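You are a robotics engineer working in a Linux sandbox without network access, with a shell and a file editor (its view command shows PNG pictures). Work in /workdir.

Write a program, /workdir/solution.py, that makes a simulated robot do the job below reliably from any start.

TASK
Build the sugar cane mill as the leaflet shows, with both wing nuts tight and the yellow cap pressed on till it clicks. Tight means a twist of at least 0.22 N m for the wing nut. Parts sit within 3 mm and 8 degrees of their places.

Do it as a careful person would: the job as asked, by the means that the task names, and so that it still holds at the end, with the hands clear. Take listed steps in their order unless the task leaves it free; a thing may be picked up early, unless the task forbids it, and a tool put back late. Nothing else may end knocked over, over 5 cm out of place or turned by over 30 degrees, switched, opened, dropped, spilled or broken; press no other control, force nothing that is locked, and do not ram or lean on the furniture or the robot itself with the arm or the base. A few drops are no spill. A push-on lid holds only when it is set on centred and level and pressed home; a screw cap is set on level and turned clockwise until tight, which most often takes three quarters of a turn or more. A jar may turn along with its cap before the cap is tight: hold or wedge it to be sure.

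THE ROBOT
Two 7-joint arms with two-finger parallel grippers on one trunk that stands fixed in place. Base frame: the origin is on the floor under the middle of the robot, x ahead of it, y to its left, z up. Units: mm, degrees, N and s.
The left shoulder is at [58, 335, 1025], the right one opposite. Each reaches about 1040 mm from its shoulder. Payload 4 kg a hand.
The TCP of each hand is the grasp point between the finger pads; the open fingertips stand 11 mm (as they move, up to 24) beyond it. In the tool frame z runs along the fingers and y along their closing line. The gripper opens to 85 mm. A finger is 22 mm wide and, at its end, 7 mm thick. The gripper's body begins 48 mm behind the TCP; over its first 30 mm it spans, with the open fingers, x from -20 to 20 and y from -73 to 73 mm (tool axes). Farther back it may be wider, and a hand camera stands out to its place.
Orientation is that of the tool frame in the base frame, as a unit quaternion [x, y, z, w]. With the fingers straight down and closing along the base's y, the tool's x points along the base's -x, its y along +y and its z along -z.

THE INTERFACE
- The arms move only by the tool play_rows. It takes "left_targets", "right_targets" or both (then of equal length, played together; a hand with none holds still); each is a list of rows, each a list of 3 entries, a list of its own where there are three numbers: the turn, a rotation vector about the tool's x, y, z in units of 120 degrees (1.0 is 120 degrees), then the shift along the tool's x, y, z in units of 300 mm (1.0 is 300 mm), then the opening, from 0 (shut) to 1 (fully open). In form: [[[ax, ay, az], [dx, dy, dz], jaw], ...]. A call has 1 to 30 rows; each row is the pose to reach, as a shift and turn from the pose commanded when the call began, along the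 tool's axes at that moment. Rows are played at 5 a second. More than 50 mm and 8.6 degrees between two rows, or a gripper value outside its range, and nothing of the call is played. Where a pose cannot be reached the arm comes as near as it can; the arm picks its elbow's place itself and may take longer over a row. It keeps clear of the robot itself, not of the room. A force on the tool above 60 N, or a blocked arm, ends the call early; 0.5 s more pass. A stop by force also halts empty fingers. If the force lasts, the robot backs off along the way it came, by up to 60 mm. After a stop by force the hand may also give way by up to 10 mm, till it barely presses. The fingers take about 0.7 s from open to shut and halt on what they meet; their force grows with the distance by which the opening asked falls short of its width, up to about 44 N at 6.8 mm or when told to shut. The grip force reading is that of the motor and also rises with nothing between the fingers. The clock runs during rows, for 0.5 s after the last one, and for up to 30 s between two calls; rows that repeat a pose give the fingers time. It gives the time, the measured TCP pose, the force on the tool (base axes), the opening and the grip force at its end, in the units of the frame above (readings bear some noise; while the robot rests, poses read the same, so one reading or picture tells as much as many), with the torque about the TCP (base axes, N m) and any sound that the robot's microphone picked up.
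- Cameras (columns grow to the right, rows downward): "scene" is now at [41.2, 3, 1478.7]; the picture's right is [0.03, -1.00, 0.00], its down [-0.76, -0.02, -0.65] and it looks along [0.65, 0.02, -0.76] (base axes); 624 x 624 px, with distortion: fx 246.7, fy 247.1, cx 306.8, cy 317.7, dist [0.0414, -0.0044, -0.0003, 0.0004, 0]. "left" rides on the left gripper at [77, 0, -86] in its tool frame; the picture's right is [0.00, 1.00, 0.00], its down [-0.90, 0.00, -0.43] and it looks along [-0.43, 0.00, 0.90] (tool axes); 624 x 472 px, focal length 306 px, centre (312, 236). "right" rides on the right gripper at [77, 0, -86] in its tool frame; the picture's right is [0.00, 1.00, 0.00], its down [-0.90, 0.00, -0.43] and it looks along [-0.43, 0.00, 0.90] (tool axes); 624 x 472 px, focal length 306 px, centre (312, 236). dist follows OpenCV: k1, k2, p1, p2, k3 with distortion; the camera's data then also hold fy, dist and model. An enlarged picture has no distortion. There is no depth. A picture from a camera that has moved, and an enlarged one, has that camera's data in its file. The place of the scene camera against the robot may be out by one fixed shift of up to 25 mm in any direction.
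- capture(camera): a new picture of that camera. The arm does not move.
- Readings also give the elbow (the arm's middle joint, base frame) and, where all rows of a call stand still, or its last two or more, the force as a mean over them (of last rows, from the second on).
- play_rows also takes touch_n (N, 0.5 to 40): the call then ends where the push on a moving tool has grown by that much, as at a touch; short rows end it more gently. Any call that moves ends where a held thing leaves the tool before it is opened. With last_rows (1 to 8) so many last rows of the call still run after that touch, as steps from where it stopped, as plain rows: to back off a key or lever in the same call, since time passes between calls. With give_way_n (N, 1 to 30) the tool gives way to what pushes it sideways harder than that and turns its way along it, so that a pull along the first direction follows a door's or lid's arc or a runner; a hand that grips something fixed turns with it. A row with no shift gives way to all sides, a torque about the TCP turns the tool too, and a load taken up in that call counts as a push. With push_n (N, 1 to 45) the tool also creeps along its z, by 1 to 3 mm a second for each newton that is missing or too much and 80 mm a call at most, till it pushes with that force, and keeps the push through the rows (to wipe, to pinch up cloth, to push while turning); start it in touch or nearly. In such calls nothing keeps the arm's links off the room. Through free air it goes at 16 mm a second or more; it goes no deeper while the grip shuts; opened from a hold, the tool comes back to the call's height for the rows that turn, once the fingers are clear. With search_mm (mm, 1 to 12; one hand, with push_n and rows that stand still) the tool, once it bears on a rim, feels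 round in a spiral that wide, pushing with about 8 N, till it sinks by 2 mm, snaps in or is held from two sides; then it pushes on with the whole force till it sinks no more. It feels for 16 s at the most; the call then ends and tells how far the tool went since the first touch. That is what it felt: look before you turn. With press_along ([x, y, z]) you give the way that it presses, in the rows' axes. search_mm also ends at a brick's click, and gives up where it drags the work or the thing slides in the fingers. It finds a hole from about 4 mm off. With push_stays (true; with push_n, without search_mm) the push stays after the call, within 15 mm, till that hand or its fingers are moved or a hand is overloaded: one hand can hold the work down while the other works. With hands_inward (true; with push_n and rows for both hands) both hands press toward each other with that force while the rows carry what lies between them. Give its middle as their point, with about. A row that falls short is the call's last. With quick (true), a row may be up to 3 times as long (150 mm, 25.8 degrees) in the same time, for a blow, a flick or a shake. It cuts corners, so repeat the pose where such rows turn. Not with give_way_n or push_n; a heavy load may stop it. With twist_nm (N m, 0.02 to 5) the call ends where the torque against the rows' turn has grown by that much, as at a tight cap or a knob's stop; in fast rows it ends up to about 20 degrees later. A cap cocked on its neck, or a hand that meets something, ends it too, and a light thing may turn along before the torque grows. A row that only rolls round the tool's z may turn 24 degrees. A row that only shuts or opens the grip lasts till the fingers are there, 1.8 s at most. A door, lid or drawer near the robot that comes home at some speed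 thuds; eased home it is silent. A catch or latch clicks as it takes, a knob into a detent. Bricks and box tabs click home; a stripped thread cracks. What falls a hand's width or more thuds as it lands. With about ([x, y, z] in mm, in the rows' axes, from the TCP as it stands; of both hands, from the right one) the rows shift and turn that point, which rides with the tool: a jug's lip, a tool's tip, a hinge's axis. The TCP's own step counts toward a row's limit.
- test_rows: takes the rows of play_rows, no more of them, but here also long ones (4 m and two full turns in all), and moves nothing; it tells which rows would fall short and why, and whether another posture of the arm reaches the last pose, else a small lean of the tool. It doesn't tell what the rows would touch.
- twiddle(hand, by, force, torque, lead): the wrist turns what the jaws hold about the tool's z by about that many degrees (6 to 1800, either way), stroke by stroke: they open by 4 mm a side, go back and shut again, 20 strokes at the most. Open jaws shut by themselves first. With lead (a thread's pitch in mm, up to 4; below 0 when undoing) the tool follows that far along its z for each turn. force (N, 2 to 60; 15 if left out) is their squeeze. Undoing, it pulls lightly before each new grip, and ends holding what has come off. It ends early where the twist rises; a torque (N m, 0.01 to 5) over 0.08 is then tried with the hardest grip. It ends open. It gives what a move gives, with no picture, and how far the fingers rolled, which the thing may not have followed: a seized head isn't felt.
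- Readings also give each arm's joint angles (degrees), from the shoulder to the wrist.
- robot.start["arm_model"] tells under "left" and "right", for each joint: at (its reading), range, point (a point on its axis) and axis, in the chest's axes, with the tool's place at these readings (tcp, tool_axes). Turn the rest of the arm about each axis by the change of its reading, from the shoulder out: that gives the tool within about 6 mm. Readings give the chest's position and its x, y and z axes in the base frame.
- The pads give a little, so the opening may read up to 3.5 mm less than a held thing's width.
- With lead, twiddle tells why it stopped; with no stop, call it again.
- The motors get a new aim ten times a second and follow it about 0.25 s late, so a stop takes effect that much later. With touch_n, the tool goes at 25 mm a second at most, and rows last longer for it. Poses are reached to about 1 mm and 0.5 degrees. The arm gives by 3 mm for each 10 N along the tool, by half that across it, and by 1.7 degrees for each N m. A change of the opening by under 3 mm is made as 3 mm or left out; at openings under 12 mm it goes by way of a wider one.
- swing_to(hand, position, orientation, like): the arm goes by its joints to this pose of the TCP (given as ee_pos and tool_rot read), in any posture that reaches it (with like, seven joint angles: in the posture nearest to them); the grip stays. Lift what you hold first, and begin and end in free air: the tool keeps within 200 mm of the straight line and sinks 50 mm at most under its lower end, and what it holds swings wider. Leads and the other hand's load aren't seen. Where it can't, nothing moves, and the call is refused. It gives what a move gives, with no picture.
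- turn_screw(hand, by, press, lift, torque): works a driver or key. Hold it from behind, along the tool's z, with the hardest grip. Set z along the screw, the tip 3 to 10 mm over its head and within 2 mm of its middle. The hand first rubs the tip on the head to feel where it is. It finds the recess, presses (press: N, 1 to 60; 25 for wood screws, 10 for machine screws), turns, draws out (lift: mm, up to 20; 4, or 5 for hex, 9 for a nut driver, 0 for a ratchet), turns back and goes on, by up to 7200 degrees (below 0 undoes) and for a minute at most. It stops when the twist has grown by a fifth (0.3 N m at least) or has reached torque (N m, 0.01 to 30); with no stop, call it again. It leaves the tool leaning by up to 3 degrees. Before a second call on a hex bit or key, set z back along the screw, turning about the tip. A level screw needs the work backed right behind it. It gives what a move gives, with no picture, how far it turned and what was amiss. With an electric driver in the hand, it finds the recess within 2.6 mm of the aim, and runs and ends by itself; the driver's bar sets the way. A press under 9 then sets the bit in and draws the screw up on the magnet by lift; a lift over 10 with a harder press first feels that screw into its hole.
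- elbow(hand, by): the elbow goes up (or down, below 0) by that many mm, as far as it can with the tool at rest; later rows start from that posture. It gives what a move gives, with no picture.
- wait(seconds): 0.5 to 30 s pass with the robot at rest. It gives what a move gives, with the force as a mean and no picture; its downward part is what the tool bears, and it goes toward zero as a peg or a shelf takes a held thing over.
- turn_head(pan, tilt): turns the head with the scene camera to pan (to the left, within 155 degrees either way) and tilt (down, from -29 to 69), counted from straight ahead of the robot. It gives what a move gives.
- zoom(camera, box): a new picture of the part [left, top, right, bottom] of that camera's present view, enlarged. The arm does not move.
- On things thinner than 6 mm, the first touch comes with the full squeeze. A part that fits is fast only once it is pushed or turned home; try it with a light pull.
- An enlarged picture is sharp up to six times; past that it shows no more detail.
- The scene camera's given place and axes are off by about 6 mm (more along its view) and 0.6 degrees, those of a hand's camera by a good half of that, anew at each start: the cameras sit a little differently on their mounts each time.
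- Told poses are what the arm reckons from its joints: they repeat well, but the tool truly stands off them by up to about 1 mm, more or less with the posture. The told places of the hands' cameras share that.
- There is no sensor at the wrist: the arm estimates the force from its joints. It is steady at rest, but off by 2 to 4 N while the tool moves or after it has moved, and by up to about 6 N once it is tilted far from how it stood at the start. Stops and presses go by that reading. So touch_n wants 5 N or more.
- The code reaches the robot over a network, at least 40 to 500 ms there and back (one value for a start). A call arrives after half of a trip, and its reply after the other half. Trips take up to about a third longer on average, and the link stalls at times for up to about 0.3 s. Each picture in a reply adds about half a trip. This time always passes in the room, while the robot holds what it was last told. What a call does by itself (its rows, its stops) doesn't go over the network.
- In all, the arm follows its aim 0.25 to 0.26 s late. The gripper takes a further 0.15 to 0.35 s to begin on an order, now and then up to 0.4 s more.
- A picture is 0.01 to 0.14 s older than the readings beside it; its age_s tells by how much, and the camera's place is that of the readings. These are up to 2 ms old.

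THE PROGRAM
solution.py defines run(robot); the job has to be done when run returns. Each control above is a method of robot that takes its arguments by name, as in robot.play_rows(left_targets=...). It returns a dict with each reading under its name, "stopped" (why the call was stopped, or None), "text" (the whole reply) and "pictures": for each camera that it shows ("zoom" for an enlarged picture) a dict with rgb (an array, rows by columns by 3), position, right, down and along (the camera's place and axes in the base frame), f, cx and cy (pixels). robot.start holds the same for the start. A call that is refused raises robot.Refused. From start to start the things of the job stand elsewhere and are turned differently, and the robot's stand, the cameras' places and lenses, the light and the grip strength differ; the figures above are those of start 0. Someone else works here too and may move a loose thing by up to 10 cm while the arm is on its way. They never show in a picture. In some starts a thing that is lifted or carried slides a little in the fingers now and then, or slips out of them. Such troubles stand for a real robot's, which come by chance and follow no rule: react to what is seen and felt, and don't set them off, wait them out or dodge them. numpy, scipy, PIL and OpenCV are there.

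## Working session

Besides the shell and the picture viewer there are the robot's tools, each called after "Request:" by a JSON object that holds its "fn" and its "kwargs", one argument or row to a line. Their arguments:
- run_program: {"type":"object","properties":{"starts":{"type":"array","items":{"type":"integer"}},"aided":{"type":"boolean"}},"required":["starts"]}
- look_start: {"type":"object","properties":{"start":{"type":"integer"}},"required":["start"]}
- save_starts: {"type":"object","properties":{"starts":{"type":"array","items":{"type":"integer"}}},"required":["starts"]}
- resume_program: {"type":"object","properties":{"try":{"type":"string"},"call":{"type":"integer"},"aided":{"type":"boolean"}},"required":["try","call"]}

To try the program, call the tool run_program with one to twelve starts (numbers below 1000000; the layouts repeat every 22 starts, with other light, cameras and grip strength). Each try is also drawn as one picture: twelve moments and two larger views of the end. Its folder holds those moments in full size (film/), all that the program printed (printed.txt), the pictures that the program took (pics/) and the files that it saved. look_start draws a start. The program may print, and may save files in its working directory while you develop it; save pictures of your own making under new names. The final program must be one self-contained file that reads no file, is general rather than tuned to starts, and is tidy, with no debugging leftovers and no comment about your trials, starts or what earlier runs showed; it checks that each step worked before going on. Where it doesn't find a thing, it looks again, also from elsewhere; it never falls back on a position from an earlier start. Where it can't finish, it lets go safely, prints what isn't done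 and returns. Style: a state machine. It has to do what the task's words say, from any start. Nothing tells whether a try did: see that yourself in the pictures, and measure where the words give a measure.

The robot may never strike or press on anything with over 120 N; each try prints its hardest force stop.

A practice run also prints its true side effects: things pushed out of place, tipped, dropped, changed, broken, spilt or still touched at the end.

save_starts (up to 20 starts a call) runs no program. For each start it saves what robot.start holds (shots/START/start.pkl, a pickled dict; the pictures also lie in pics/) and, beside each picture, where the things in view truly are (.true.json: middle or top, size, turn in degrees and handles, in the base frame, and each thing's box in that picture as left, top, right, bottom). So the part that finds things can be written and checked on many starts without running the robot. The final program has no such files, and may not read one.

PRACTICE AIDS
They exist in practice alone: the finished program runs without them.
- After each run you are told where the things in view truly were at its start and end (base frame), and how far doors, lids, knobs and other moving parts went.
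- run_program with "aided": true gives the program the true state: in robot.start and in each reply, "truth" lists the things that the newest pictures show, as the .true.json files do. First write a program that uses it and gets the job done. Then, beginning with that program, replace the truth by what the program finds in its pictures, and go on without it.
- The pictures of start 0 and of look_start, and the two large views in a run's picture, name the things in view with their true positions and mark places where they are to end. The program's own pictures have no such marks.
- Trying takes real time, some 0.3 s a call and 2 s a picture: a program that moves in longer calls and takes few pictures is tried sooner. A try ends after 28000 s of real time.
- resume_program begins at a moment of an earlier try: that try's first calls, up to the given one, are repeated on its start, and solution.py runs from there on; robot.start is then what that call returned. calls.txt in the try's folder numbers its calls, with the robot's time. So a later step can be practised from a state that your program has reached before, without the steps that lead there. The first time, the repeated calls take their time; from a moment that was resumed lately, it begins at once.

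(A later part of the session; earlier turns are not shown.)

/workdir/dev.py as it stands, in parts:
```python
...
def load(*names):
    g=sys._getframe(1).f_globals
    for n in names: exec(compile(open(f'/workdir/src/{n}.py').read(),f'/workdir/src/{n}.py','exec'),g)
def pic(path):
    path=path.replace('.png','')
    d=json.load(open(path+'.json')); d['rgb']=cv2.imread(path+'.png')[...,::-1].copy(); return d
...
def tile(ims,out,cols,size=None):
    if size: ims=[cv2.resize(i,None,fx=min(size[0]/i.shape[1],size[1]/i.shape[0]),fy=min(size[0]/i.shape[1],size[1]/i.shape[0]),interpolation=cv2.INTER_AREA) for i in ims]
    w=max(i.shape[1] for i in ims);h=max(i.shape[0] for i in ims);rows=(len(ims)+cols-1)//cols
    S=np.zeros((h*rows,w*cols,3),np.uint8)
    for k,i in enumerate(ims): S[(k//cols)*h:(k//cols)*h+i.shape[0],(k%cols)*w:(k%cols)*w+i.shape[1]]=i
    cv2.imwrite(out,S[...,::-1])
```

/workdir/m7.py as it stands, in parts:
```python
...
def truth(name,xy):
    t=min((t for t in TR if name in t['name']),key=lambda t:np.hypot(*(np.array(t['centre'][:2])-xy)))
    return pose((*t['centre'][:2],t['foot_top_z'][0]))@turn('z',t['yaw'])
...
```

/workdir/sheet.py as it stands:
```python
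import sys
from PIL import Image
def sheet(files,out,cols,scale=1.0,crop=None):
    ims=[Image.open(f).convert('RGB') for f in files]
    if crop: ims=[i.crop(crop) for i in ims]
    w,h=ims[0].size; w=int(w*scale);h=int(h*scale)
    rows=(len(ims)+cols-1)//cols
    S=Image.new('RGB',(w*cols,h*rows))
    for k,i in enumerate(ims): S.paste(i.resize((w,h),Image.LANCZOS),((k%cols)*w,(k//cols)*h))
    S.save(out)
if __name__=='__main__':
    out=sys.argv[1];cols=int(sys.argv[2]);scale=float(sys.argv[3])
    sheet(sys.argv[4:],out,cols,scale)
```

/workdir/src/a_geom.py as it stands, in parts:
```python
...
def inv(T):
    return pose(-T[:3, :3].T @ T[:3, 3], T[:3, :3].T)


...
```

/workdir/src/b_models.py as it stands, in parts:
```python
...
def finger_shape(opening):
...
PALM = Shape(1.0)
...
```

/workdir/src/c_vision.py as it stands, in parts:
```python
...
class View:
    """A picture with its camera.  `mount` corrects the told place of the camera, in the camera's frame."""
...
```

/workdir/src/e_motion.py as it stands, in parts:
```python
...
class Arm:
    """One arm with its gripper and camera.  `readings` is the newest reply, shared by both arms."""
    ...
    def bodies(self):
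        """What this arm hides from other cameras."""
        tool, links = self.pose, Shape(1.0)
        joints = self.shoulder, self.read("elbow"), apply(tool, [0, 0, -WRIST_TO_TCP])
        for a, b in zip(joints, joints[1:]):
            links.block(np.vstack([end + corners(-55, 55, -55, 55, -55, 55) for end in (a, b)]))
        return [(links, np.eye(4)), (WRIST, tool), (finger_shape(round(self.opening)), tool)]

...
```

Request:
{"fn": "run_program", "kwargs": {
  "starts": [0,2,3,5,10,15],
  "aided": true
}}

```text
start 0: the program ran to its end; ended at 44 s after 19 calls; force stops 0; side effects: none; picture: runs/008_start0/film.png
truly, at the start (base frame, mm): brass bush middle [860.0, 272.0, 729.0], turned -77.0 degrees; short roller middle [746.0, 256.0, 782.0], turned -95.0 degrees; red gear wheel middle [614.0, -231.0, 731.0], turned -84.0 degrees; brass bush middle [610.0, -342.0, 729.0], turned -159.0 degrees; long drive roller middle [595.0, 104.0, 796.0], turned 127.0 degrees; red gear wheel middle [880.0, -323.0, 731.0], turned 120.0 degrees; brass bush middle [572.0, -468.0, 729.0], turned 114.0 degrees; short roller middle [742.0, 492.0, 782.0], turned 63.0 degrees; red gear wheel middle [711.0, -241.0, 731.0], turned 140.0 degrees; cane guide middle [598.0, 285.0, 759.0], turned 2.0 degrees; top beam middle [821.0, -51.0, 728.0], turned 96.0 degrees; mill crank middle [547.0, -4.0, 755.0], turned 120.0 degrees; wing nut middle [675.0, 332.0, 730.0], turned -90.0 degrees; wing nut middle [519.0, 221.0, 730.0], turned -19.0 degrees; yellow shaft cap middle [767.0, -401.0, 728.0], turned -95.0 degrees
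truly, at the end (base frame, mm): brass bush middle [860.0, 272.0, 729.0], turned -77.0 degrees; short roller middle [746.0, 256.0, 782.0], turned -95.0 degrees; red gear wheel middle [614.0, -231.0, 731.0], turned -84.0 degrees; brass bush middle [610.0, -342.0, 729.0], turned -159.0 degrees; long drive roller middle [595.0, 104.0, 796.0], turned 127.0 degrees; red gear wheel middle [880.0, -323.0, 731.0], turned 120.0 degrees; brass bush middle [572.0, -468.0, 729.0], turned 114.0 degrees; short roller middle [742.0, 492.0, 782.0], turned 63.0 degrees; red gear wheel middle [711.0, -241.0, 731.0], turned 140.0 degrees; cane guide middle [598.0, 285.0, 759.0], turned 2.0 degrees; top beam middle [821.0, -51.0, 728.0], turned 96.0 degrees; mill crank middle [547.0, -4.0, 755.0], turned 120.0 degrees; wing nut middle [675.0, 332.0, 730.0], turned -90.0 degrees; wing nut middle [519.0, 221.0, 730.0], turned -19.0 degrees; yellow shaft cap middle [767.0, -401.0, 728.0], turned -95.0 degrees; wooden roller holder middle [593.0, 395.0, 731.0], turned -88.0 degrees
left [ 312.89  541.42 1004.9 ] [-43.   6.  -3. 108.   0.  66.  -0.] 8.0
right [ 385.09 -386.6  1004.9 ] [-13.   6.  -3. 108.   0.  66.  -0.] 15.9
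left [-0.29  2.87  1.81 -0.31 -0.17  0.34]
right [ 1.08  0.98 -7.57  0.2   0.25 -0.2 ]
left at [ 630.  317. 1125.] [ 0.5 -1.4  0.6 -0.2 -0.2 -0.2] [-12.  23. -20.  68.   9.  70.  -4.] [ 1. 21.  0. 69. -1. 70.  2.] 29.7
left at [642.  36. 991.] [-0.4 -0.3  0.5  0.1 -0.   0. ] [ 22.  45. -16.  52.  17.  76. -33.] [ 29.  44.   0.  52.   5.  75. -27.] 33.8
left at [ 313.  541. 1005.] [ 0.6 -0.5  0.6 -0.1  0.3  0.1] [-32.   6.   9. 109.  -1.  65.   2.] [-40.   6.   0. 108.  -0.  66.  -0.] 39.5
right at [ 601. -263. 1125.] [ 0.5 -0.6  1.5 -0.1 -0.3  0.2] [  6.  18.  -5.  74.   7.  69. -15.] [  9.  18.   0.  74.   4.  69. -13.] 43.5

start 2: the program ran to its end; ended at 51 s after 19 calls; force stops 0; side effects: none; picture: runs/008_start2/film.png
truly, at the start (base frame, mm): brass bush middle [767.0, 142.0, 729.0], turned -108.0 degrees; short roller middle [808.0, 470.0, 782.0], turned 122.0 degrees; red gear wheel middle [642.0, -229.0, 731.0], turned -31.0 degrees; brass bush middle [794.0, -325.0, 729.0], turned 52.0 degrees; long drive roller middle [462.0, 440.0, 745.0], turned 89.0 degrees; red gear wheel middle [784.0, -188.0, 731.0], turned -139.0 degrees; brass bush middle [468.0, -50.0, 729.0], turned -21.0 degrees; short roller middle [735.0, 41.0, 782.0], turned -112.0 degrees; red gear wheel middle [512.0, -418.0, 731.0], turned 64.0 degrees; cane guide middle [589.0, 302.0, 759.0], turned 0.0 degrees; top beam middle [534.0, 56.0, 728.0], turned 89.0 degrees; mill crank middle [635.0, -412.0, 755.0], turned 147.0 degrees; wing nut middle [764.0, 268.0, 730.0], turned -102.0 degrees; wing nut middle [471.0, 220.0, 730.0], turned 111.0 degrees; yellow shaft cap middle [596.0, -307.0, 728.0], turned 11.0 degrees; wooden roller holder middle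 [590.0, 412.0, 731.0], turned -90.0 degrees
truly, at the end (base frame, mm): brass bush middle [767.0, 142.0, 729.0], turned -108.0 degrees; short roller middle [808.0, 470.0, 782.0], turned 122.0 degrees; red gear wheel middle [642.0, -229.0, 731.0], turned -31.0 degrees; brass bush middle [794.0, -325.0, 729.0], turned 52.0 degrees; long drive roller middle [462.0, 440.0, 745.0], turned 89.0 degrees; red gear wheel middle [784.0, -188.0, 731.0], turned -139.0 degrees; brass bush middle [468.0, -50.0, 729.0], turned -21.0 degrees; short roller middle [735.0, 41.0, 782.0], turned -112.0 degrees; red gear wheel middle [512.0, -418.0, 731.0], turned 64.0 degrees; cane guide middle [589.0, 302.0, 759.0], turned 0.0 degrees; top beam middle [534.0, 56.0, 728.0], turned 89.0 degrees; mill crank middle [635.0, -412.0, 755.0], turned 147.0 degrees; wing nut middle [764.0, 268.0, 730.0], turned -102.0 degrees; wing nut middle [471.0, 220.0, 730.0], turned 111.0 degrees; yellow shaft cap middle [596.0, -307.0, 728.0], turned 11.0 degrees; wooden roller holder middle [590.0, 412.0, 731.0], turned -90.0 degrees
left [ 312.69  541.32 1004.8 ] [-45.   6.  -5. 108.   0.  66.  -0.] 9.1
right [ 384.89 -386.7  1004.8 ] [-15.   6.  -5. 108.   0.  66.  -0.] 17.7
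left [-2.96 -0.66  6.52  0.03 -0.06  0.09]
right [-3.57  4.29 -2.33  0.44  0.06 -0.21]
left at [ 603.  315. 1141.] [ 0.2  0.2  0.9  0.4  0.2 -0.1] [ -8.  26. -18.  58.   9.  87.  -7.] [ 2. 25.  0. 58.  0. 87. -1.] 34.7
left at [554.  36. 991.] [-0.1  0.3 -0.7  0.1  0.1 -0.2] [ 23.  34. -19.  72.  18.  68. -44.] [ 34.  32.   0.  73.   6.  66. -35.] 39.2
left at [ 313.  541. 1005.] [ 2.9 -0.  -0.1  0.  -0.4  0.3] [-31.   6.  10. 108.  -1.  66.   2.] [-40.   6.   0. 108.  -0.  66.   0.] 45.4
right at [ 597. -265. 1141.] [-0.5  1.  -0.3 -0.3 -0.   0.1] [  5.  25.  -5.  58.   4.  87. -10.] [ 8. 25.  0. 58.  1. 87. -8.] 49.9

start 3: the program ran to its end; ended at 39 s after 19 calls; force stops 0; side effects: none; picture: runs/008_start3/film.png
truly, at the start (base frame, mm): brass bush middle [765.0, 327.0, 729.0], turned -133.0 degrees; short roller middle [690.0, 267.0, 782.0], turned 160.0 degrees; red gear wheel middle [512.0, 1.0, 731.0], turned 38.0 degrees; brass bush middle [483.0, -248.0, 729.0], turned -123.0 degrees; long drive roller middle [659.0, 451.0, 796.0], turned 27.0 degrees; red gear wheel middle [710.0, -351.0, 731.0], turned -12.0 degrees; brass bush middle [511.0, -134.0, 729.0], turned 68.0 degrees; short roller middle [689.0, 358.0, 782.0], turned -61.0 degrees; red gear wheel middle [583.0, -392.0, 731.0], turned -17.0 degrees; cane guide middle [546.0, 203.0, 759.0], turned 3.0 degrees; top beam middle [777.0, 10.0, 728.0], turned -107.0 degrees; mill crank middle [584.0, -260.0, 755.0], turned 167.0 degrees; wing nut middle [501.0, 85.0, 730.0], turned -116.0 degrees; wing nut middle [517.0, 483.0, 730.0], turned -50.0 degrees; yellow shaft cap middle [845.0, -316.0, 728.0], turned 22.0 degrees
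truly, at the end (base frame, mm): brass bush middle [765.0, 327.0, 729.0], turned -133.0 degrees; short roller middle [690.0, 267.0, 782.0], turned 160.0 degrees; red gear wheel middle [512.0, 1.0, 731.0], turned 38.0 degrees; brass bush middle [483.0, -248.0, 729.0], turned -123.0 degrees; long drive roller middle [659.0, 451.0, 796.0], turned 27.0 degrees; red gear wheel middle [710.0, -351.0, 731.0], turned -12.0 degrees; brass bush middle [511.0, -134.0, 729.0], turned 68.0 degrees; short roller middle [689.0, 358.0, 782.0], turned -61.0 degrees; red gear wheel middle [583.0, -392.0, 731.0], turned -17.0 degrees; cane guide middle [546.0, 203.0, 759.0], turned 3.0 degrees; top beam middle [777.0, 10.0, 728.0], turned -107.0 degrees; mill crank middle [584.0, -260.0, 755.0], turned 167.0 degrees; wing nut middle [501.0, 85.0, 730.0], turned -116.0 degrees; wing nut middle [517.0, 483.0, 730.0], turned -50.0 degrees; yellow shaft cap middle [845.0, -316.0, 728.0], turned 22.0 degrees; wooden roller holder middle [541.0, 313.0, 731.0], turned -87.0 degrees
left [ 312.69  541.42 1004.8 ] [-41.   6.  -1. 108.   0.  66.  -1.] 7.7
right [ 384.89 -386.6  1004.8 ] [-10.   6.   0. 108.  -0.  66.   0.] 15.9
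left [-0.24  2.06  3.24  0.3   0.14  0.16]
right [ 0.13  0.63  1.81  0.   -0.14  0.24]
left at [ 611.  296. 1141.] [ 0.1 -0.3 -0.8 -0.1 -0.  -0.3] [ -5.  28. -18.  55.  10.  89. -10.] [ 4. 26.  0. 55.  1. 88. -4.] 26.0
left at [566.  16. 991.] [-0.3 -0.4  0.3 -0.2 -0.   0.2] [ 25.  37. -18.  67.  18.  70. -44.] [ 35.  36.   0.  68.   6.  69. -37.] 29.5
left at [ 313.  541. 1005.] [-0.7 -0.3 -1.5 -0.   0.1 -0.1] [-30.   5.  11. 109.  -1.  66.   2.] [-40.   6.   0. 108.  -0.  66.  -0.] 34.6
right at [ 614. -284. 1141.] [-0.2 -0.2  0.7 -0.  -0.   0.3] [ 3. 27. -4. 55.  3. 88. -6.] [ 5. 27.  0. 54.  1. 89. -5.] 38.5

start 5: the program ran to its end; ended at 47 s after 19 calls; force stops 0; side effects: none; picture: runs/008_start5/film.png
truly, at the start (base frame, mm): brass bush middle [777.0, 413.0, 729.0], turned 3.0 degrees; short roller middle [755.0, 316.0, 782.0], turned -62.0 degrees; red gear wheel middle [777.0, 6.0, 731.0], turned 87.0 degrees; brass bush middle [500.0, -259.0, 729.0], turned -176.0 degrees; long drive roller middle [702.0, 469.0, 745.0], turned -91.0 degrees; red gear wheel middle [710.0, -207.0, 731.0], turned -139.0 degrees; brass bush middle [591.0, -143.0, 729.0], turned -2.0 degrees; short roller middle [766.0, 206.0, 782.0], turned 157.0 degrees; red gear wheel middle [593.0, -353.0, 731.0], turned 116.0 degrees; cane guide middle [565.0, 355.0, 759.0], turned -1.0 degrees; top beam middle [486.0, 89.0, 728.0], turned -93.0 degrees; mill crank middle [571.0, 135.0, 755.0], turned 102.0 degrees; wing nut middle [486.0, 571.0, 730.0], turned -177.0 degrees; wing nut middle [653.0, 373.0, 730.0], turned -139.0 degrees; yellow shaft cap middle [561.0, -213.0, 728.0], turned -105.0 degrees; wooden roller holder middle [565.0,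 465.0, 731.0], turned -91.0 degrees
truly, at the end (base frame, mm): brass bush middle [777.0, 413.0, 729.0], turned 3.0 degrees; short roller middle [755.0, 316.0, 782.0], turned -62.0 degrees; red gear wheel middle [777.0, 6.0, 731.0], turned 87.0 degrees; brass bush middle [500.0, -259.0, 729.0], turned -176.0 degrees; long drive roller middle [702.0, 469.0, 745.0], turned -91.0 degrees; red gear wheel middle [710.0, -207.0, 731.0], turned -139.0 degrees; brass bush middle [591.0, -143.0, 729.0], turned -2.0 degrees; short roller middle [766.0, 206.0, 782.0], turned 157.0 degrees; red gear wheel middle [593.0, -353.0, 731.0], turned 116.0 degrees; cane guide middle [565.0, 355.0, 759.0], turned -1.0 degrees; top beam middle [486.0, 89.0, 728.0], turned -93.0 degrees; mill crank middle [571.0, 135.0, 755.0], turned 102.0 degrees; wing nut middle [486.0, 571.0, 730.0], turned -177.0 degrees; wing nut middle [653.0, 373.0, 730.0], turned -139.0 degrees; yellow shaft cap middle [561.0, -213.0, 728.0], turned -105.0 degrees; wooden roller holder middle [565.0, 465.0, 731.0], turned -91.0 degrees
left [ 312.79  541.52 1005.  ] [-38.   6.   2. 108.  -0.  66.   0.] 9.3
right [ 390.  -329.2 1005. ] [  2.   6.   2. 108.  -0.  66.   0.] 17.2
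left [ 2.35  1.9  -0.92  0.24  0.37 -0.06]
right [-0.68 -1.3  -0.54  0.43 -0.16 -0.54]
left at [ 649.  391. 1141.] [-0.1  0.5 -1.3  0.4  0.2 -0.1] [-12.  34. -14.  44.   8.  93.   5.] [-7. 34.  0. 44. -2. 93.  9.] 32.1
left at [590. 113. 991.] [-0.6 -0.5  0.1 -0.1  0.2  0.2] [ 15.  32. -15.  75.  14.  65. -30.] [ 24.  32.   0.  75.   4.  65. -23.] 36.3
left at [ 313.  542. 1005.] [-0.6  0.2 -1.7 -0.1 -0.  -0.1] [-31.   6.  10. 108.  -1.  66.   2.] [-40.   6.   0. 108.  -0.  66.   0.] 41.7
right at [ 622. -189. 1141.] [-0.5  0.2 -0.1  0.1 -0.2  0.1] [ 16.  32.   0.  47.   3.  92. -18.] [ 16.  32.   0.  47.   3.  92. -18.] 46.2

start 10: the program ran to its end; ended at 45 s after 19 calls; force stops 0; side effects: none; picture: runs/008_start10/film.png
truly, at the start (base frame, mm): brass bush middle [665.0, 335.0, 729.0], turned -99.0 degrees; short roller middle [660.0, 274.0, 745.0], turned 83.0 degrees; red gear wheel middle [503.0, -225.0, 731.0], turned -170.0 degrees; brass bush middle [670.0, -376.0, 729.0], turned 134.0 degrees; long drive roller middle [737.0, 355.0, 796.0], turned 11.0 degrees; red gear wheel middle [773.0, -458.0, 731.0], turned 142.0 degrees; brass bush middle [672.0, -455.0, 729.0], turned 19.0 degrees; short roller middle [784.0, 109.0, 782.0], turned -85.0 degrees; red gear wheel middle [517.0, -570.0, 731.0], turned 107.0 degrees; cane guide middle [531.0, 161.0, 759.0], turned -4.0 degrees; top beam middle [525.0, -24.0, 728.0], turned 77.0 degrees; mill crank middle [537.0, -382.0, 755.0], turned -150.0 degrees; wing nut middle [681.0, 170.0, 730.0], turned 145.0 degrees; wing nut middle [457.0, 309.0, 730.0], turned 80.0 degrees; yellow shaft cap middle [657.0, -284.0, 728.0], turned -117.0 degrees; wooden roller holder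 middle [539.0, 271.0, 731.0], turned -94.0 degrees
truly, at the end (base frame, mm): brass bush middle [665.0, 335.0, 729.0], turned -99.0 degrees; short roller middle [660.0, 274.0, 745.0], turned 83.0 degrees; red gear wheel middle [503.0, -225.0, 731.0], turned -170.0 degrees; brass bush middle [670.0, -376.0, 729.0], turned 134.0 degrees; long drive roller middle [737.0, 355.0, 796.0], turned 11.0 degrees; red gear wheel middle [773.0, -458.0, 731.0], turned 142.0 degrees; brass bush middle [672.0, -455.0, 729.0], turned 19.0 degrees; short roller middle [784.0, 109.0, 782.0], turned -85.0 degrees; red gear wheel middle [517.0, -570.0, 731.0], turned 107.0 degrees; cane guide middle [531.0, 161.0, 759.0], turned -4.0 degrees; top beam middle [525.0, -24.0, 728.0], turned 77.0 degrees; mill crank middle [537.0, -382.0, 755.0], turned -150.0 degrees; wing nut middle [681.0, 170.0, 730.0], turned 145.0 degrees; wing nut middle [457.0, 309.0, 730.0], turned 80.0 degrees; yellow shaft cap middle [657.0, -284.0, 728.0], turned -117.0 degrees; wooden roller holder middle [539.0, 271.0, 731.0], turned -94.0 degrees
left [ 312.79  541.52 1004.8 ] [-35.   6.   5. 108.  -1.  66.   1.] 8.8
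right [ 345.79 -494.2  1004.8 ] [-32.   6.  -2. 108.   0.  66.   0.] 16.8
left [-3.17 -3.26  8.22  0.25 -0.19 -0.3 ]
right [-0.02 -1.84 -2.33  0.23  0.02 -0.34]
left at [ 584.  208. 1125.] [-1.2  1.5  0.3  0.   0.2  0.4] [ -1.  18. -26.  75.  16.  69. -24.] [ 16.  17.   0.  76.   5.  69. -16.] 30.6
left at [ 313.  542. 1005.] [-1.4 -0.1 -0.7 -0.1 -0.1  0. ] [-39.   6.   2. 108.  -0.  66.   1.] [-40.   6.   0. 108.  -0.  66.   0.] 35.4
right at [605. -73. 991.] [ 0.8 -0.4  1.7 -0.3 -0.2  0.1] [ 19.  38. -17.  65.  17.  70. -38.] [ 28.  36.   0.  66.   5.  69. -30.] 40.6
right at [ 646. -373. 1141.] [-1.3  0.5  0.5 -0.   0.1  0. ] [-11.  33. -16.  45.   9.  92.  -1.] [-5. 33.  0. 45. -1. 92.  4.] 44.9

start 15: the program ran to its end; ended at 41 s after 19 calls; force stops 0; side effects: none; picture: runs/008_start15/film.png
truly, at the start (base frame, mm): brass bush middle [663.0, 180.0, 729.0], turned 126.0 degrees; short roller middle [470.0, 364.0, 782.0], turned -171.0 degrees; red gear wheel middle [495.0, -391.0, 731.0], turned 138.0 degrees; brass bush middle [721.0, -501.0, 729.0], turned -40.0 degrees; long drive roller middle [694.0, 436.0, 796.0], turned 157.0 degrees; red gear wheel middle [628.0, -359.0, 731.0], turned -175.0 degrees; brass bush middle [731.0, -428.0, 729.0], turned -175.0 degrees; short roller middle [740.0, 138.0, 782.0], turned -171.0 degrees; red gear wheel middle [565.0, -547.0, 731.0], turned -45.0 degrees; cane guide middle [558.0, 162.0, 759.0], turned 0.0 degrees; top beam middle [495.0, -91.0, 728.0], turned -93.0 degrees; mill crank middle [776.0, -312.0, 755.0], turned -104.0 degrees; wing nut middle [897.0, 154.0, 730.0], turned 100.0 degrees; wing nut middle [830.0, 257.0, 730.0], turned -162.0 degrees; yellow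 shaft cap middle [483.0, -472.0, 728.0], turned -99.0 degrees; wooden roller holder middle [558.0, 272.0, 731.0], turned -90.0 degrees
truly, at the end (base frame, mm): brass bush middle [663.0, 180.0, 729.0], turned 126.0 degrees; short roller middle [470.0, 364.0, 782.0], turned -171.0 degrees; red gear wheel middle [495.0, -391.0, 731.0], turned 138.0 degrees; brass bush middle [721.0, -501.0, 729.0], turned -40.0 degrees; long drive roller middle [694.0, 436.0, 796.0], turned 157.0 degrees; red gear wheel middle [628.0, -359.0, 731.0], turned -175.0 degrees; brass bush middle [731.0, -428.0, 729.0], turned -175.0 degrees; short roller middle [740.0, 138.0, 782.0], turned -171.0 degrees; red gear wheel middle [565.0, -547.0, 731.0], turned -45.0 degrees; cane guide middle [558.0, 162.0, 759.0], turned 0.0 degrees; top beam middle [495.0, -91.0, 728.0], turned -93.0 degrees; mill crank middle [776.0, -312.0, 755.0], turned -104.0 degrees; wing nut middle [897.0, 154.0, 730.0], turned 100.0 degrees; wing nut middle [830.0, 257.0, 730.0], turned -162.0 degrees; yellow shaft cap middle [483.0, -472.0, 728.0], turned -99.0 degrees
left [ 312.59  541.52 1005.  ] [-35.   6.   6. 108.  -1.  66.   1.] 8.3
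right [ 369.9  -442.07 1005.  ] [-24.   6.  -4. 108.   0.  66.  -0.] 16.0
left [-4.39 -0.17 -4.26  0.19  0.36  0.07]
right [ 0.39  4.5  -3.35 -0.12 -0.04  0.1 ]
left at [ 634.  239. 1141.] [-0.8 -0.2 -1.1 -0.1 -0.1 -0.3] [  2.  33. -19.  46.  13.  92. -15.] [10. 32.  0. 47.  2. 92. -9.] 27.5
left at [ 313.  542. 1005.] [3.2 0.4 0.5 0.  0.3 0.5] [-38.   6.   2. 108.  -0.  66.   1.] [-40.   6.   0. 108.  -0.  66.   0.] 31.8
right at [587. -41. 991.] [ 0.1 -0.3  0.   0.   0.3 -0.2] [ 25.  37. -12.  66.  14.  69. -39.] [ 31.  36.   0.  67.   6.  69. -33.] 36.6
right at [ 632. -341. 1141.] [-0.9 -0.  -0.4  0.1 -0.1 -0. ] [ -7.  30. -11.  50.   6.  91.  -2.] [-1. 30.  0. 50. -0. 90.  1.] 40.5
```

```bash
cd /workdir; python3 sheet.py v/s.png 5 0.6 runs/007_start16/pics/*zoom.png
```

```text
(no output)
```

```bash
cd /workdir; cat > sv.py <<'EOF'
from dev import *
load('a_geom','b_models','c_vision','d_colour','e_motion')
RUNS=sorted(glob.glob('runs/00[78]_start*'))
def survey(d):
    saved,mill,mounts=pickle.load(open(d+'/log.pkl','rb'))
    pics=[pic(f) for f in sorted(glob.glob(d+'/pics/*.png'))]
    out=[]
    for tag,told,ps,tool,rd in saved:
        p=min(pics,key=lambda p:np.abs(View.__new__(View) and np.r_[p['position'],np.array(p['along'])*300]-np.r_[told[:3,3],told[:3,2]*300]).max()+1e3*p.get('used',0)+1e3*(p is pics[2]))
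        p['used']=1;v=View(p,inv(told)@ps);v.tool=tool;v.tag=tag;v.truth=rd.get('truth')
        if tool is not None: v.blockers=[(finger_shape(85),tool),(PALM,tool)]
        else:
            rd=dict(rd,pictures={'left':pics[0],'right':pics[0]});v.blockers=[b for h in('left','right') for b in Arm(None,h,rd).bodies()]
        out.append(v)
    return out,mill
if __name__=='__main__':
    ims=[]
    for d in RUNS[:3]:
        vs,mill=survey(d);ims+=[v.rgb for v in vs[1:]];print(d,[v.tag for v in vs])
    tile(ims,'v/s.png',7,(280,280))
    print(vs[-1].truth if not isinstance(vs[-1].truth,list) else vs[-1].truth[:2])
EOF
python3 sv.py
```

```text
runs/007_start16 ['scene', 'sbase', 'sleaf', 'stile', 'stile', 'tile', 'base', 'tile']
runs/007_start6 ['scene', 'sbase', 'sleaf', 'stile', 'stile', 'tile', 'base', 'tile']
runs/008_start0 ['scene', 'sbase', 'sleaf', 'stile', 'stile', 'tile', 'base', 'tile']
[{'name': 'brass bush', 'centre': [860.0, 272.0, 729.0], 'size': [30.0, 30.0, 19.0], 'yaw': -77.0, 'tilt': 0, 'foot_top_z': [720.0, 739.0]}, {'name': 'short roller', 'centre': [746.0, 256.0, 782.0], 'size': [50.0, 50.0, 124.0], 'yaw': -95.0, 'tilt': 0, 'foot_top_z': [720.0, 844.0]}]
```

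```bash
cd /workdir && wc -l src/*.py *.py && cat src/a_geom.py
```

```text
   244 src/a_geom.py
   253 src/b_models.py
   214 src/c_vision.py
    99 src/d_colour.py
   257 src/e_motion.py
    50 src/lib0.py
    77 src/lib1.py
    51 src/x_collect.py
    27 dev.py
    30 m1.py
    15 m2.py
    21 m3.py
    33 m4.py
    26 m5.py
    27 m6.py
    25 m7.py
    10 m8.py
    11 ortho.py
    59 pfit.py
   103 pmodels.py
    33 r5.py
    13 sheet.py
  1118 solution.py
    21 sv.py
    12 t1.py
    19 t2.py
  2848 total
"""Builds the table-top sugar cane mill of the leaflet with two arms.

Every part has a small CAD model.  Parts are found by colour, measured by fitting the
models' edges to pictures, and put in place under force control.  Units: mm, degrees, N.
"""
import functools
import itertools
import math

import cv2
import numpy as np
from scipy.ndimage import gaussian_filter1d
from scipy.optimize import least_squares
from scipy.spatial import ConvexHull
from scipy.spatial.transform import Rotation

# ------------------------------------------------------------------ poses

UP = np.array([0.0, 0.0, 1.0])


def unit(v):
    return v / np.linalg.norm(v, axis=-1, keepdims=True)


def wrap(angle, period=360.0):
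    return (angle + period / 2) % period - period / 2


def pose(position=(0, 0, 0), rotation=None):
    T = np.eye(4)
    T[:3, 3] = position
    if rotation is not None:
        T[:3, :3] = rotation
    return T


def shift(x=0.0, y=0.0, z=0.0):
    return pose((x, y, z))


def turn(axis, angle):
    i, j = {"x": (1, 2), "y": (2, 0), "z": (0, 1)}[axis]
    T = np.eye(4)
    T[i, i] = T[j, j] = np.cos(np.radians(angle))
    T[j, i] = np.sin(np.radians(angle))
    T[i, j] = -T[j, i]
    return T


def inv(T):
    return pose(-T[:3, :3].T @ T[:3, 3], T[:3, :3].T)


def apply(T, points):
    return np.asarray(points, float) @ T[:3, :3].T + T[:3, 3]


def from_twist(twist):
    """The pose of [shift in mm, rotation vector in degrees]."""
    return pose(twist[:3], Rotation.from_rotvec(twist[3:], degrees=True).as_matrix())


def to_twist(T):
    return np.r_[T[:3, 3], Rotation.from_matrix(T[:3, :3]).as_rotvec(degrees=True)]


def yaw_of(T):
    return np.degrees(np.arctan2(T[1, 0] - T[0, 1], T[0, 0] + T[1, 1]))


def lean_of(T):
    return np.degrees(np.arccos(np.clip(T[2, 2], -1, 1)))


def bearing(v):
    return np.degrees(np.arctan2(v[1], v[0]))


def apart(A, B):
    """The distance and the angle between two poses."""
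    twist = to_twist(inv(A) @ B)
    return np.linalg.norm(twist[:3]), np.linalg.norm(twist[3:])


def between(A, B, share):
    return A @ from_twist(share * to_twist(inv(A) @ B))


def hand_pose(position, heading=0.0, tilt=0.0, roll=0.0):
    """Fingers down, the camera on the side of `heading`, the fingers leaning that way by `tilt`."""
    return pose(position) @ turn("z", heading) @ turn("y", -tilt) @ turn("x", 180 + roll)


# ------------------------------------------------------------------ shapes

def circle(radius, count=40):
    a = np.linspace(0, 2 * np.pi, count, endpoint=False)
    return radius * np.c_[np.cos(a), np.sin(a)]


def rectangle(x0, x1, y0, y1):
    return np.array([[x0, y0], [x1, y0], [x1, y1], [x0, y1]], float)


def square(half):
    return rectangle(-half, half, -half, half)


def rounded(half_x, half_y, radius):
    a = np.radians(np.linspace(0, 90, 5))
    arc = np.c_[half_x - radius + radius * np.cos(a), half_y - radius + radius * np.sin(a)]
    half = np.r_[arc, arc[::-1] * [-1, 1]]
    return np.r_[half, -half]


def inset(polygon, by):
    """An anticlockwise polygon with its sides moved inward."""
    along = unit(np.roll(polygon, -1, 0) - polygon)
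    after = np.c_[-along[:, 1], along[:, 0]]
    before = np.roll(after, 1, 0)
    return polygon + by * (before + after) / (1 + np.sum(before * after, 1))[:, None]


def at_height(polygon, z):
    return np.c_[polygon, np.full(len(polygon), float(z))]


def corners(x0, x1, y0, y1, z0, z1):
    return np.array(list(itertools.product((x0, x1), (y0, y1), (z0, z1))), float)


class Solid:
    """A convex body."""

    def __init__(self, points, colour=None):
        hull = ConvexHull(points)
        self.colour, self.volume = colour, hull.volume
        self.points, self.triangles = hull.points[hull.vertices], hull.points[hull.simplices]
        self.planes = np.unique(hull.equations.round(5), axis=0)
        shares = np.abs(np.linalg.det(self.triangles - self.points[0]))
        self.centre = np.average((self.triangles.sum(1) + self.points[0]) / 4, 0, shares)

    def skin(self, pitch):
        """Points all over the surface, about `pitch` apart."""
        found = [self.points]
        for triangle in self.triangles:
            count = int(np.linalg.norm(triangle - np.roll(triangle, 1, 0), axis=1).max() / pitch) + 1
            i, j = np.nonzero(np.add.outer(np.arange(count + 1), np.arange(count + 1)) <= count)
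            found.append(np.c_[i, j, count - i - j] @ triangle / count)
        found = np.vstack(found)
        return found[np.unique(np.rint(found / pitch), axis=0, return_index=True)[1]]

    def chord(self, eye, points, grow=0.0):
        """The length of each line of sight that runs inside the body."""
        a = self.planes[:, :3] @ eye + self.planes[:, 3] - grow
        slope = (points - eye) @ self.planes[:, :3].T
        t = -a / np.where(np.abs(slope) < 1e-9, 1e-9, slope)
        enters = np.where(slope <= -1e-9, t, 0).max(1)
        leaves = np.minimum(np.where(slope > -1e-9, t, 1).min(1), 1)
        return np.maximum(leaves - np.maximum(enters, 0), 0) * np.linalg.norm(points - eye, axis=1)


class Shape:
    """Convex bodies, the points of their sharp edges, and round surfaces, whose outline moves with the eye."""

    def __init__(self, pitch, colour=None):
        self.pitch, self.colour = pitch, colour
        self.solids, self.rounds = [], []
        self.points, self.tangents, self.sunk = np.zeros((0, 3)), np.zeros((0, 3)), np.zeros(0)

    def _add(self, points, tangents, sunk):
        self.points = np.r_[self.points, points]
        self.tangents = np.r_[self.tangents, tangents]
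        self.sunk = np.r_[self.sunk, np.full(len(points), float(sunk))]

    def line(self, a, b, sunk=0.0):
        a, b = np.asarray(a, float), np.asarray(b, float)
        count = int(round(np.linalg.norm(b - a) / self.pitch))
        if count:
            share = (np.arange(count)[:, None] + 0.5) / count
            self._add(a + share * (b - a), np.tile(unit(b - a), (count, 1)), sunk)

    def loop(self, points, sunk=0.0):
        for a, b in zip(points, np.roll(points, -1, 0)):
            self.line(a, b, sunk)

    def ring(self, radius, z, place=np.eye(4), sunk=0.0):
        """A circular edge; `sunk` is its depth inside a body that has no hole of its own."""
        way = circle(1.0, max(24, int(2 * np.pi * radius / self.pitch)))
        self._add(apply(place, at_height(radius * way, z)),
                  at_height(way[:, ::-1] * [-1, 1], 0) @ place[:3, :3].T, sunk)

    def lathe(self, profile, x=0.0, y=0.0, rings=None):
        """A convex turned body from (radius, z) pairs; `rings` picks the sharp ones."""
        self.block(np.vstack([at_height(circle(r) + [x, y], z) for r, z in profile]))
        for k in range(len(profile)) if rings is None else rings:
            self.ring(*profile[k], shift(x, y))
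        for (r0, z0), (r1, z1) in zip(profile, profile[1:]):
            count = int((z1 - z0) / self.pitch) if z1 - z0 > 2 else 0
            for share in (np.arange(count) + 0.5) / max(count, 1):
                self.rounds.append((x, y, z0 + share * (z1 - z0), r0 + share * (r1 - r0), (r1 - r0) / (z1 - z0)))

    def prism(self, polygon, z0, z1, below=0.0, above=0.0, place=np.eye(4), pieces=None):
        """An upright polygon with chamfered rims; `pieces` are its convex parts if it is not convex."""
        def layers(outline):
            steps = [(below, z0)] + [(0, z0 + below)] * (below > 0) + [(0, z1 - above)] * (above > 0) + [(above, z1)]
            return [apply(place, at_height(inset(outline, by), z)) for by, z in steps]

        for layer in layers(polygon):
            self.loop(layer)
        for corner in polygon:
            self.line(*apply(place, [[*corner, z0 + below], [*corner, z1 - above]]))
        for piece in [polygon] if pieces is None else pieces:
            self.block(np.vstack(layers(piece)))

    def block(self, points):
        """A body that hides and collides, but whose edges are not looked for."""
        self.solids.append(Solid(points, self.colour))

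    def hull_points(self):
        return np.vstack([solid.points for solid in self.solids])

    def skin(self, pitch):
        return np.vstack([solid.skin(pitch) for solid in self.solids])

    def edges_from(self, eye):
        """The edge points and their tangents that an eye (in the shape's frame) sees."""
        points, tangents, sunk = [self.points], [self.tangents], [self.sunk]
        if self.rounds:
            x, y, z, r, slope = np.array(self.rounds).T
            towards = np.arctan2(eye[1] - y, eye[0] - x)
            cosine = (r + slope * (eye[2] - z)) / np.maximum(np.hypot(eye[0] - x, eye[1] - y), 1e-6)
            seen = np.abs(cosine) < 0.97
            for side in (-1, 1):
                a = towards + side * np.arccos(np.clip(cosine, -1, 1))
                points.append(np.c_[x + r * np.cos(a), y + r * np.sin(a), z][seen])
                tangents.append(unit(np.c_[slope * np.cos(a), slope * np.sin(a), np.ones_like(a)])[seen])
                sunk.append(np.zeros(seen.sum()))
        points, tangents, sunk = np.vstack(points), np.vstack(tangents), np.concatenate(sunk)
        free = np.ones(len(points), bool)
        for solid in self.solids:
            free[free] = solid.chord(eye, points[free], -0.05) < 0.25 + 1.7 * sunk[free]
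        return points[free], tangents[free]
```

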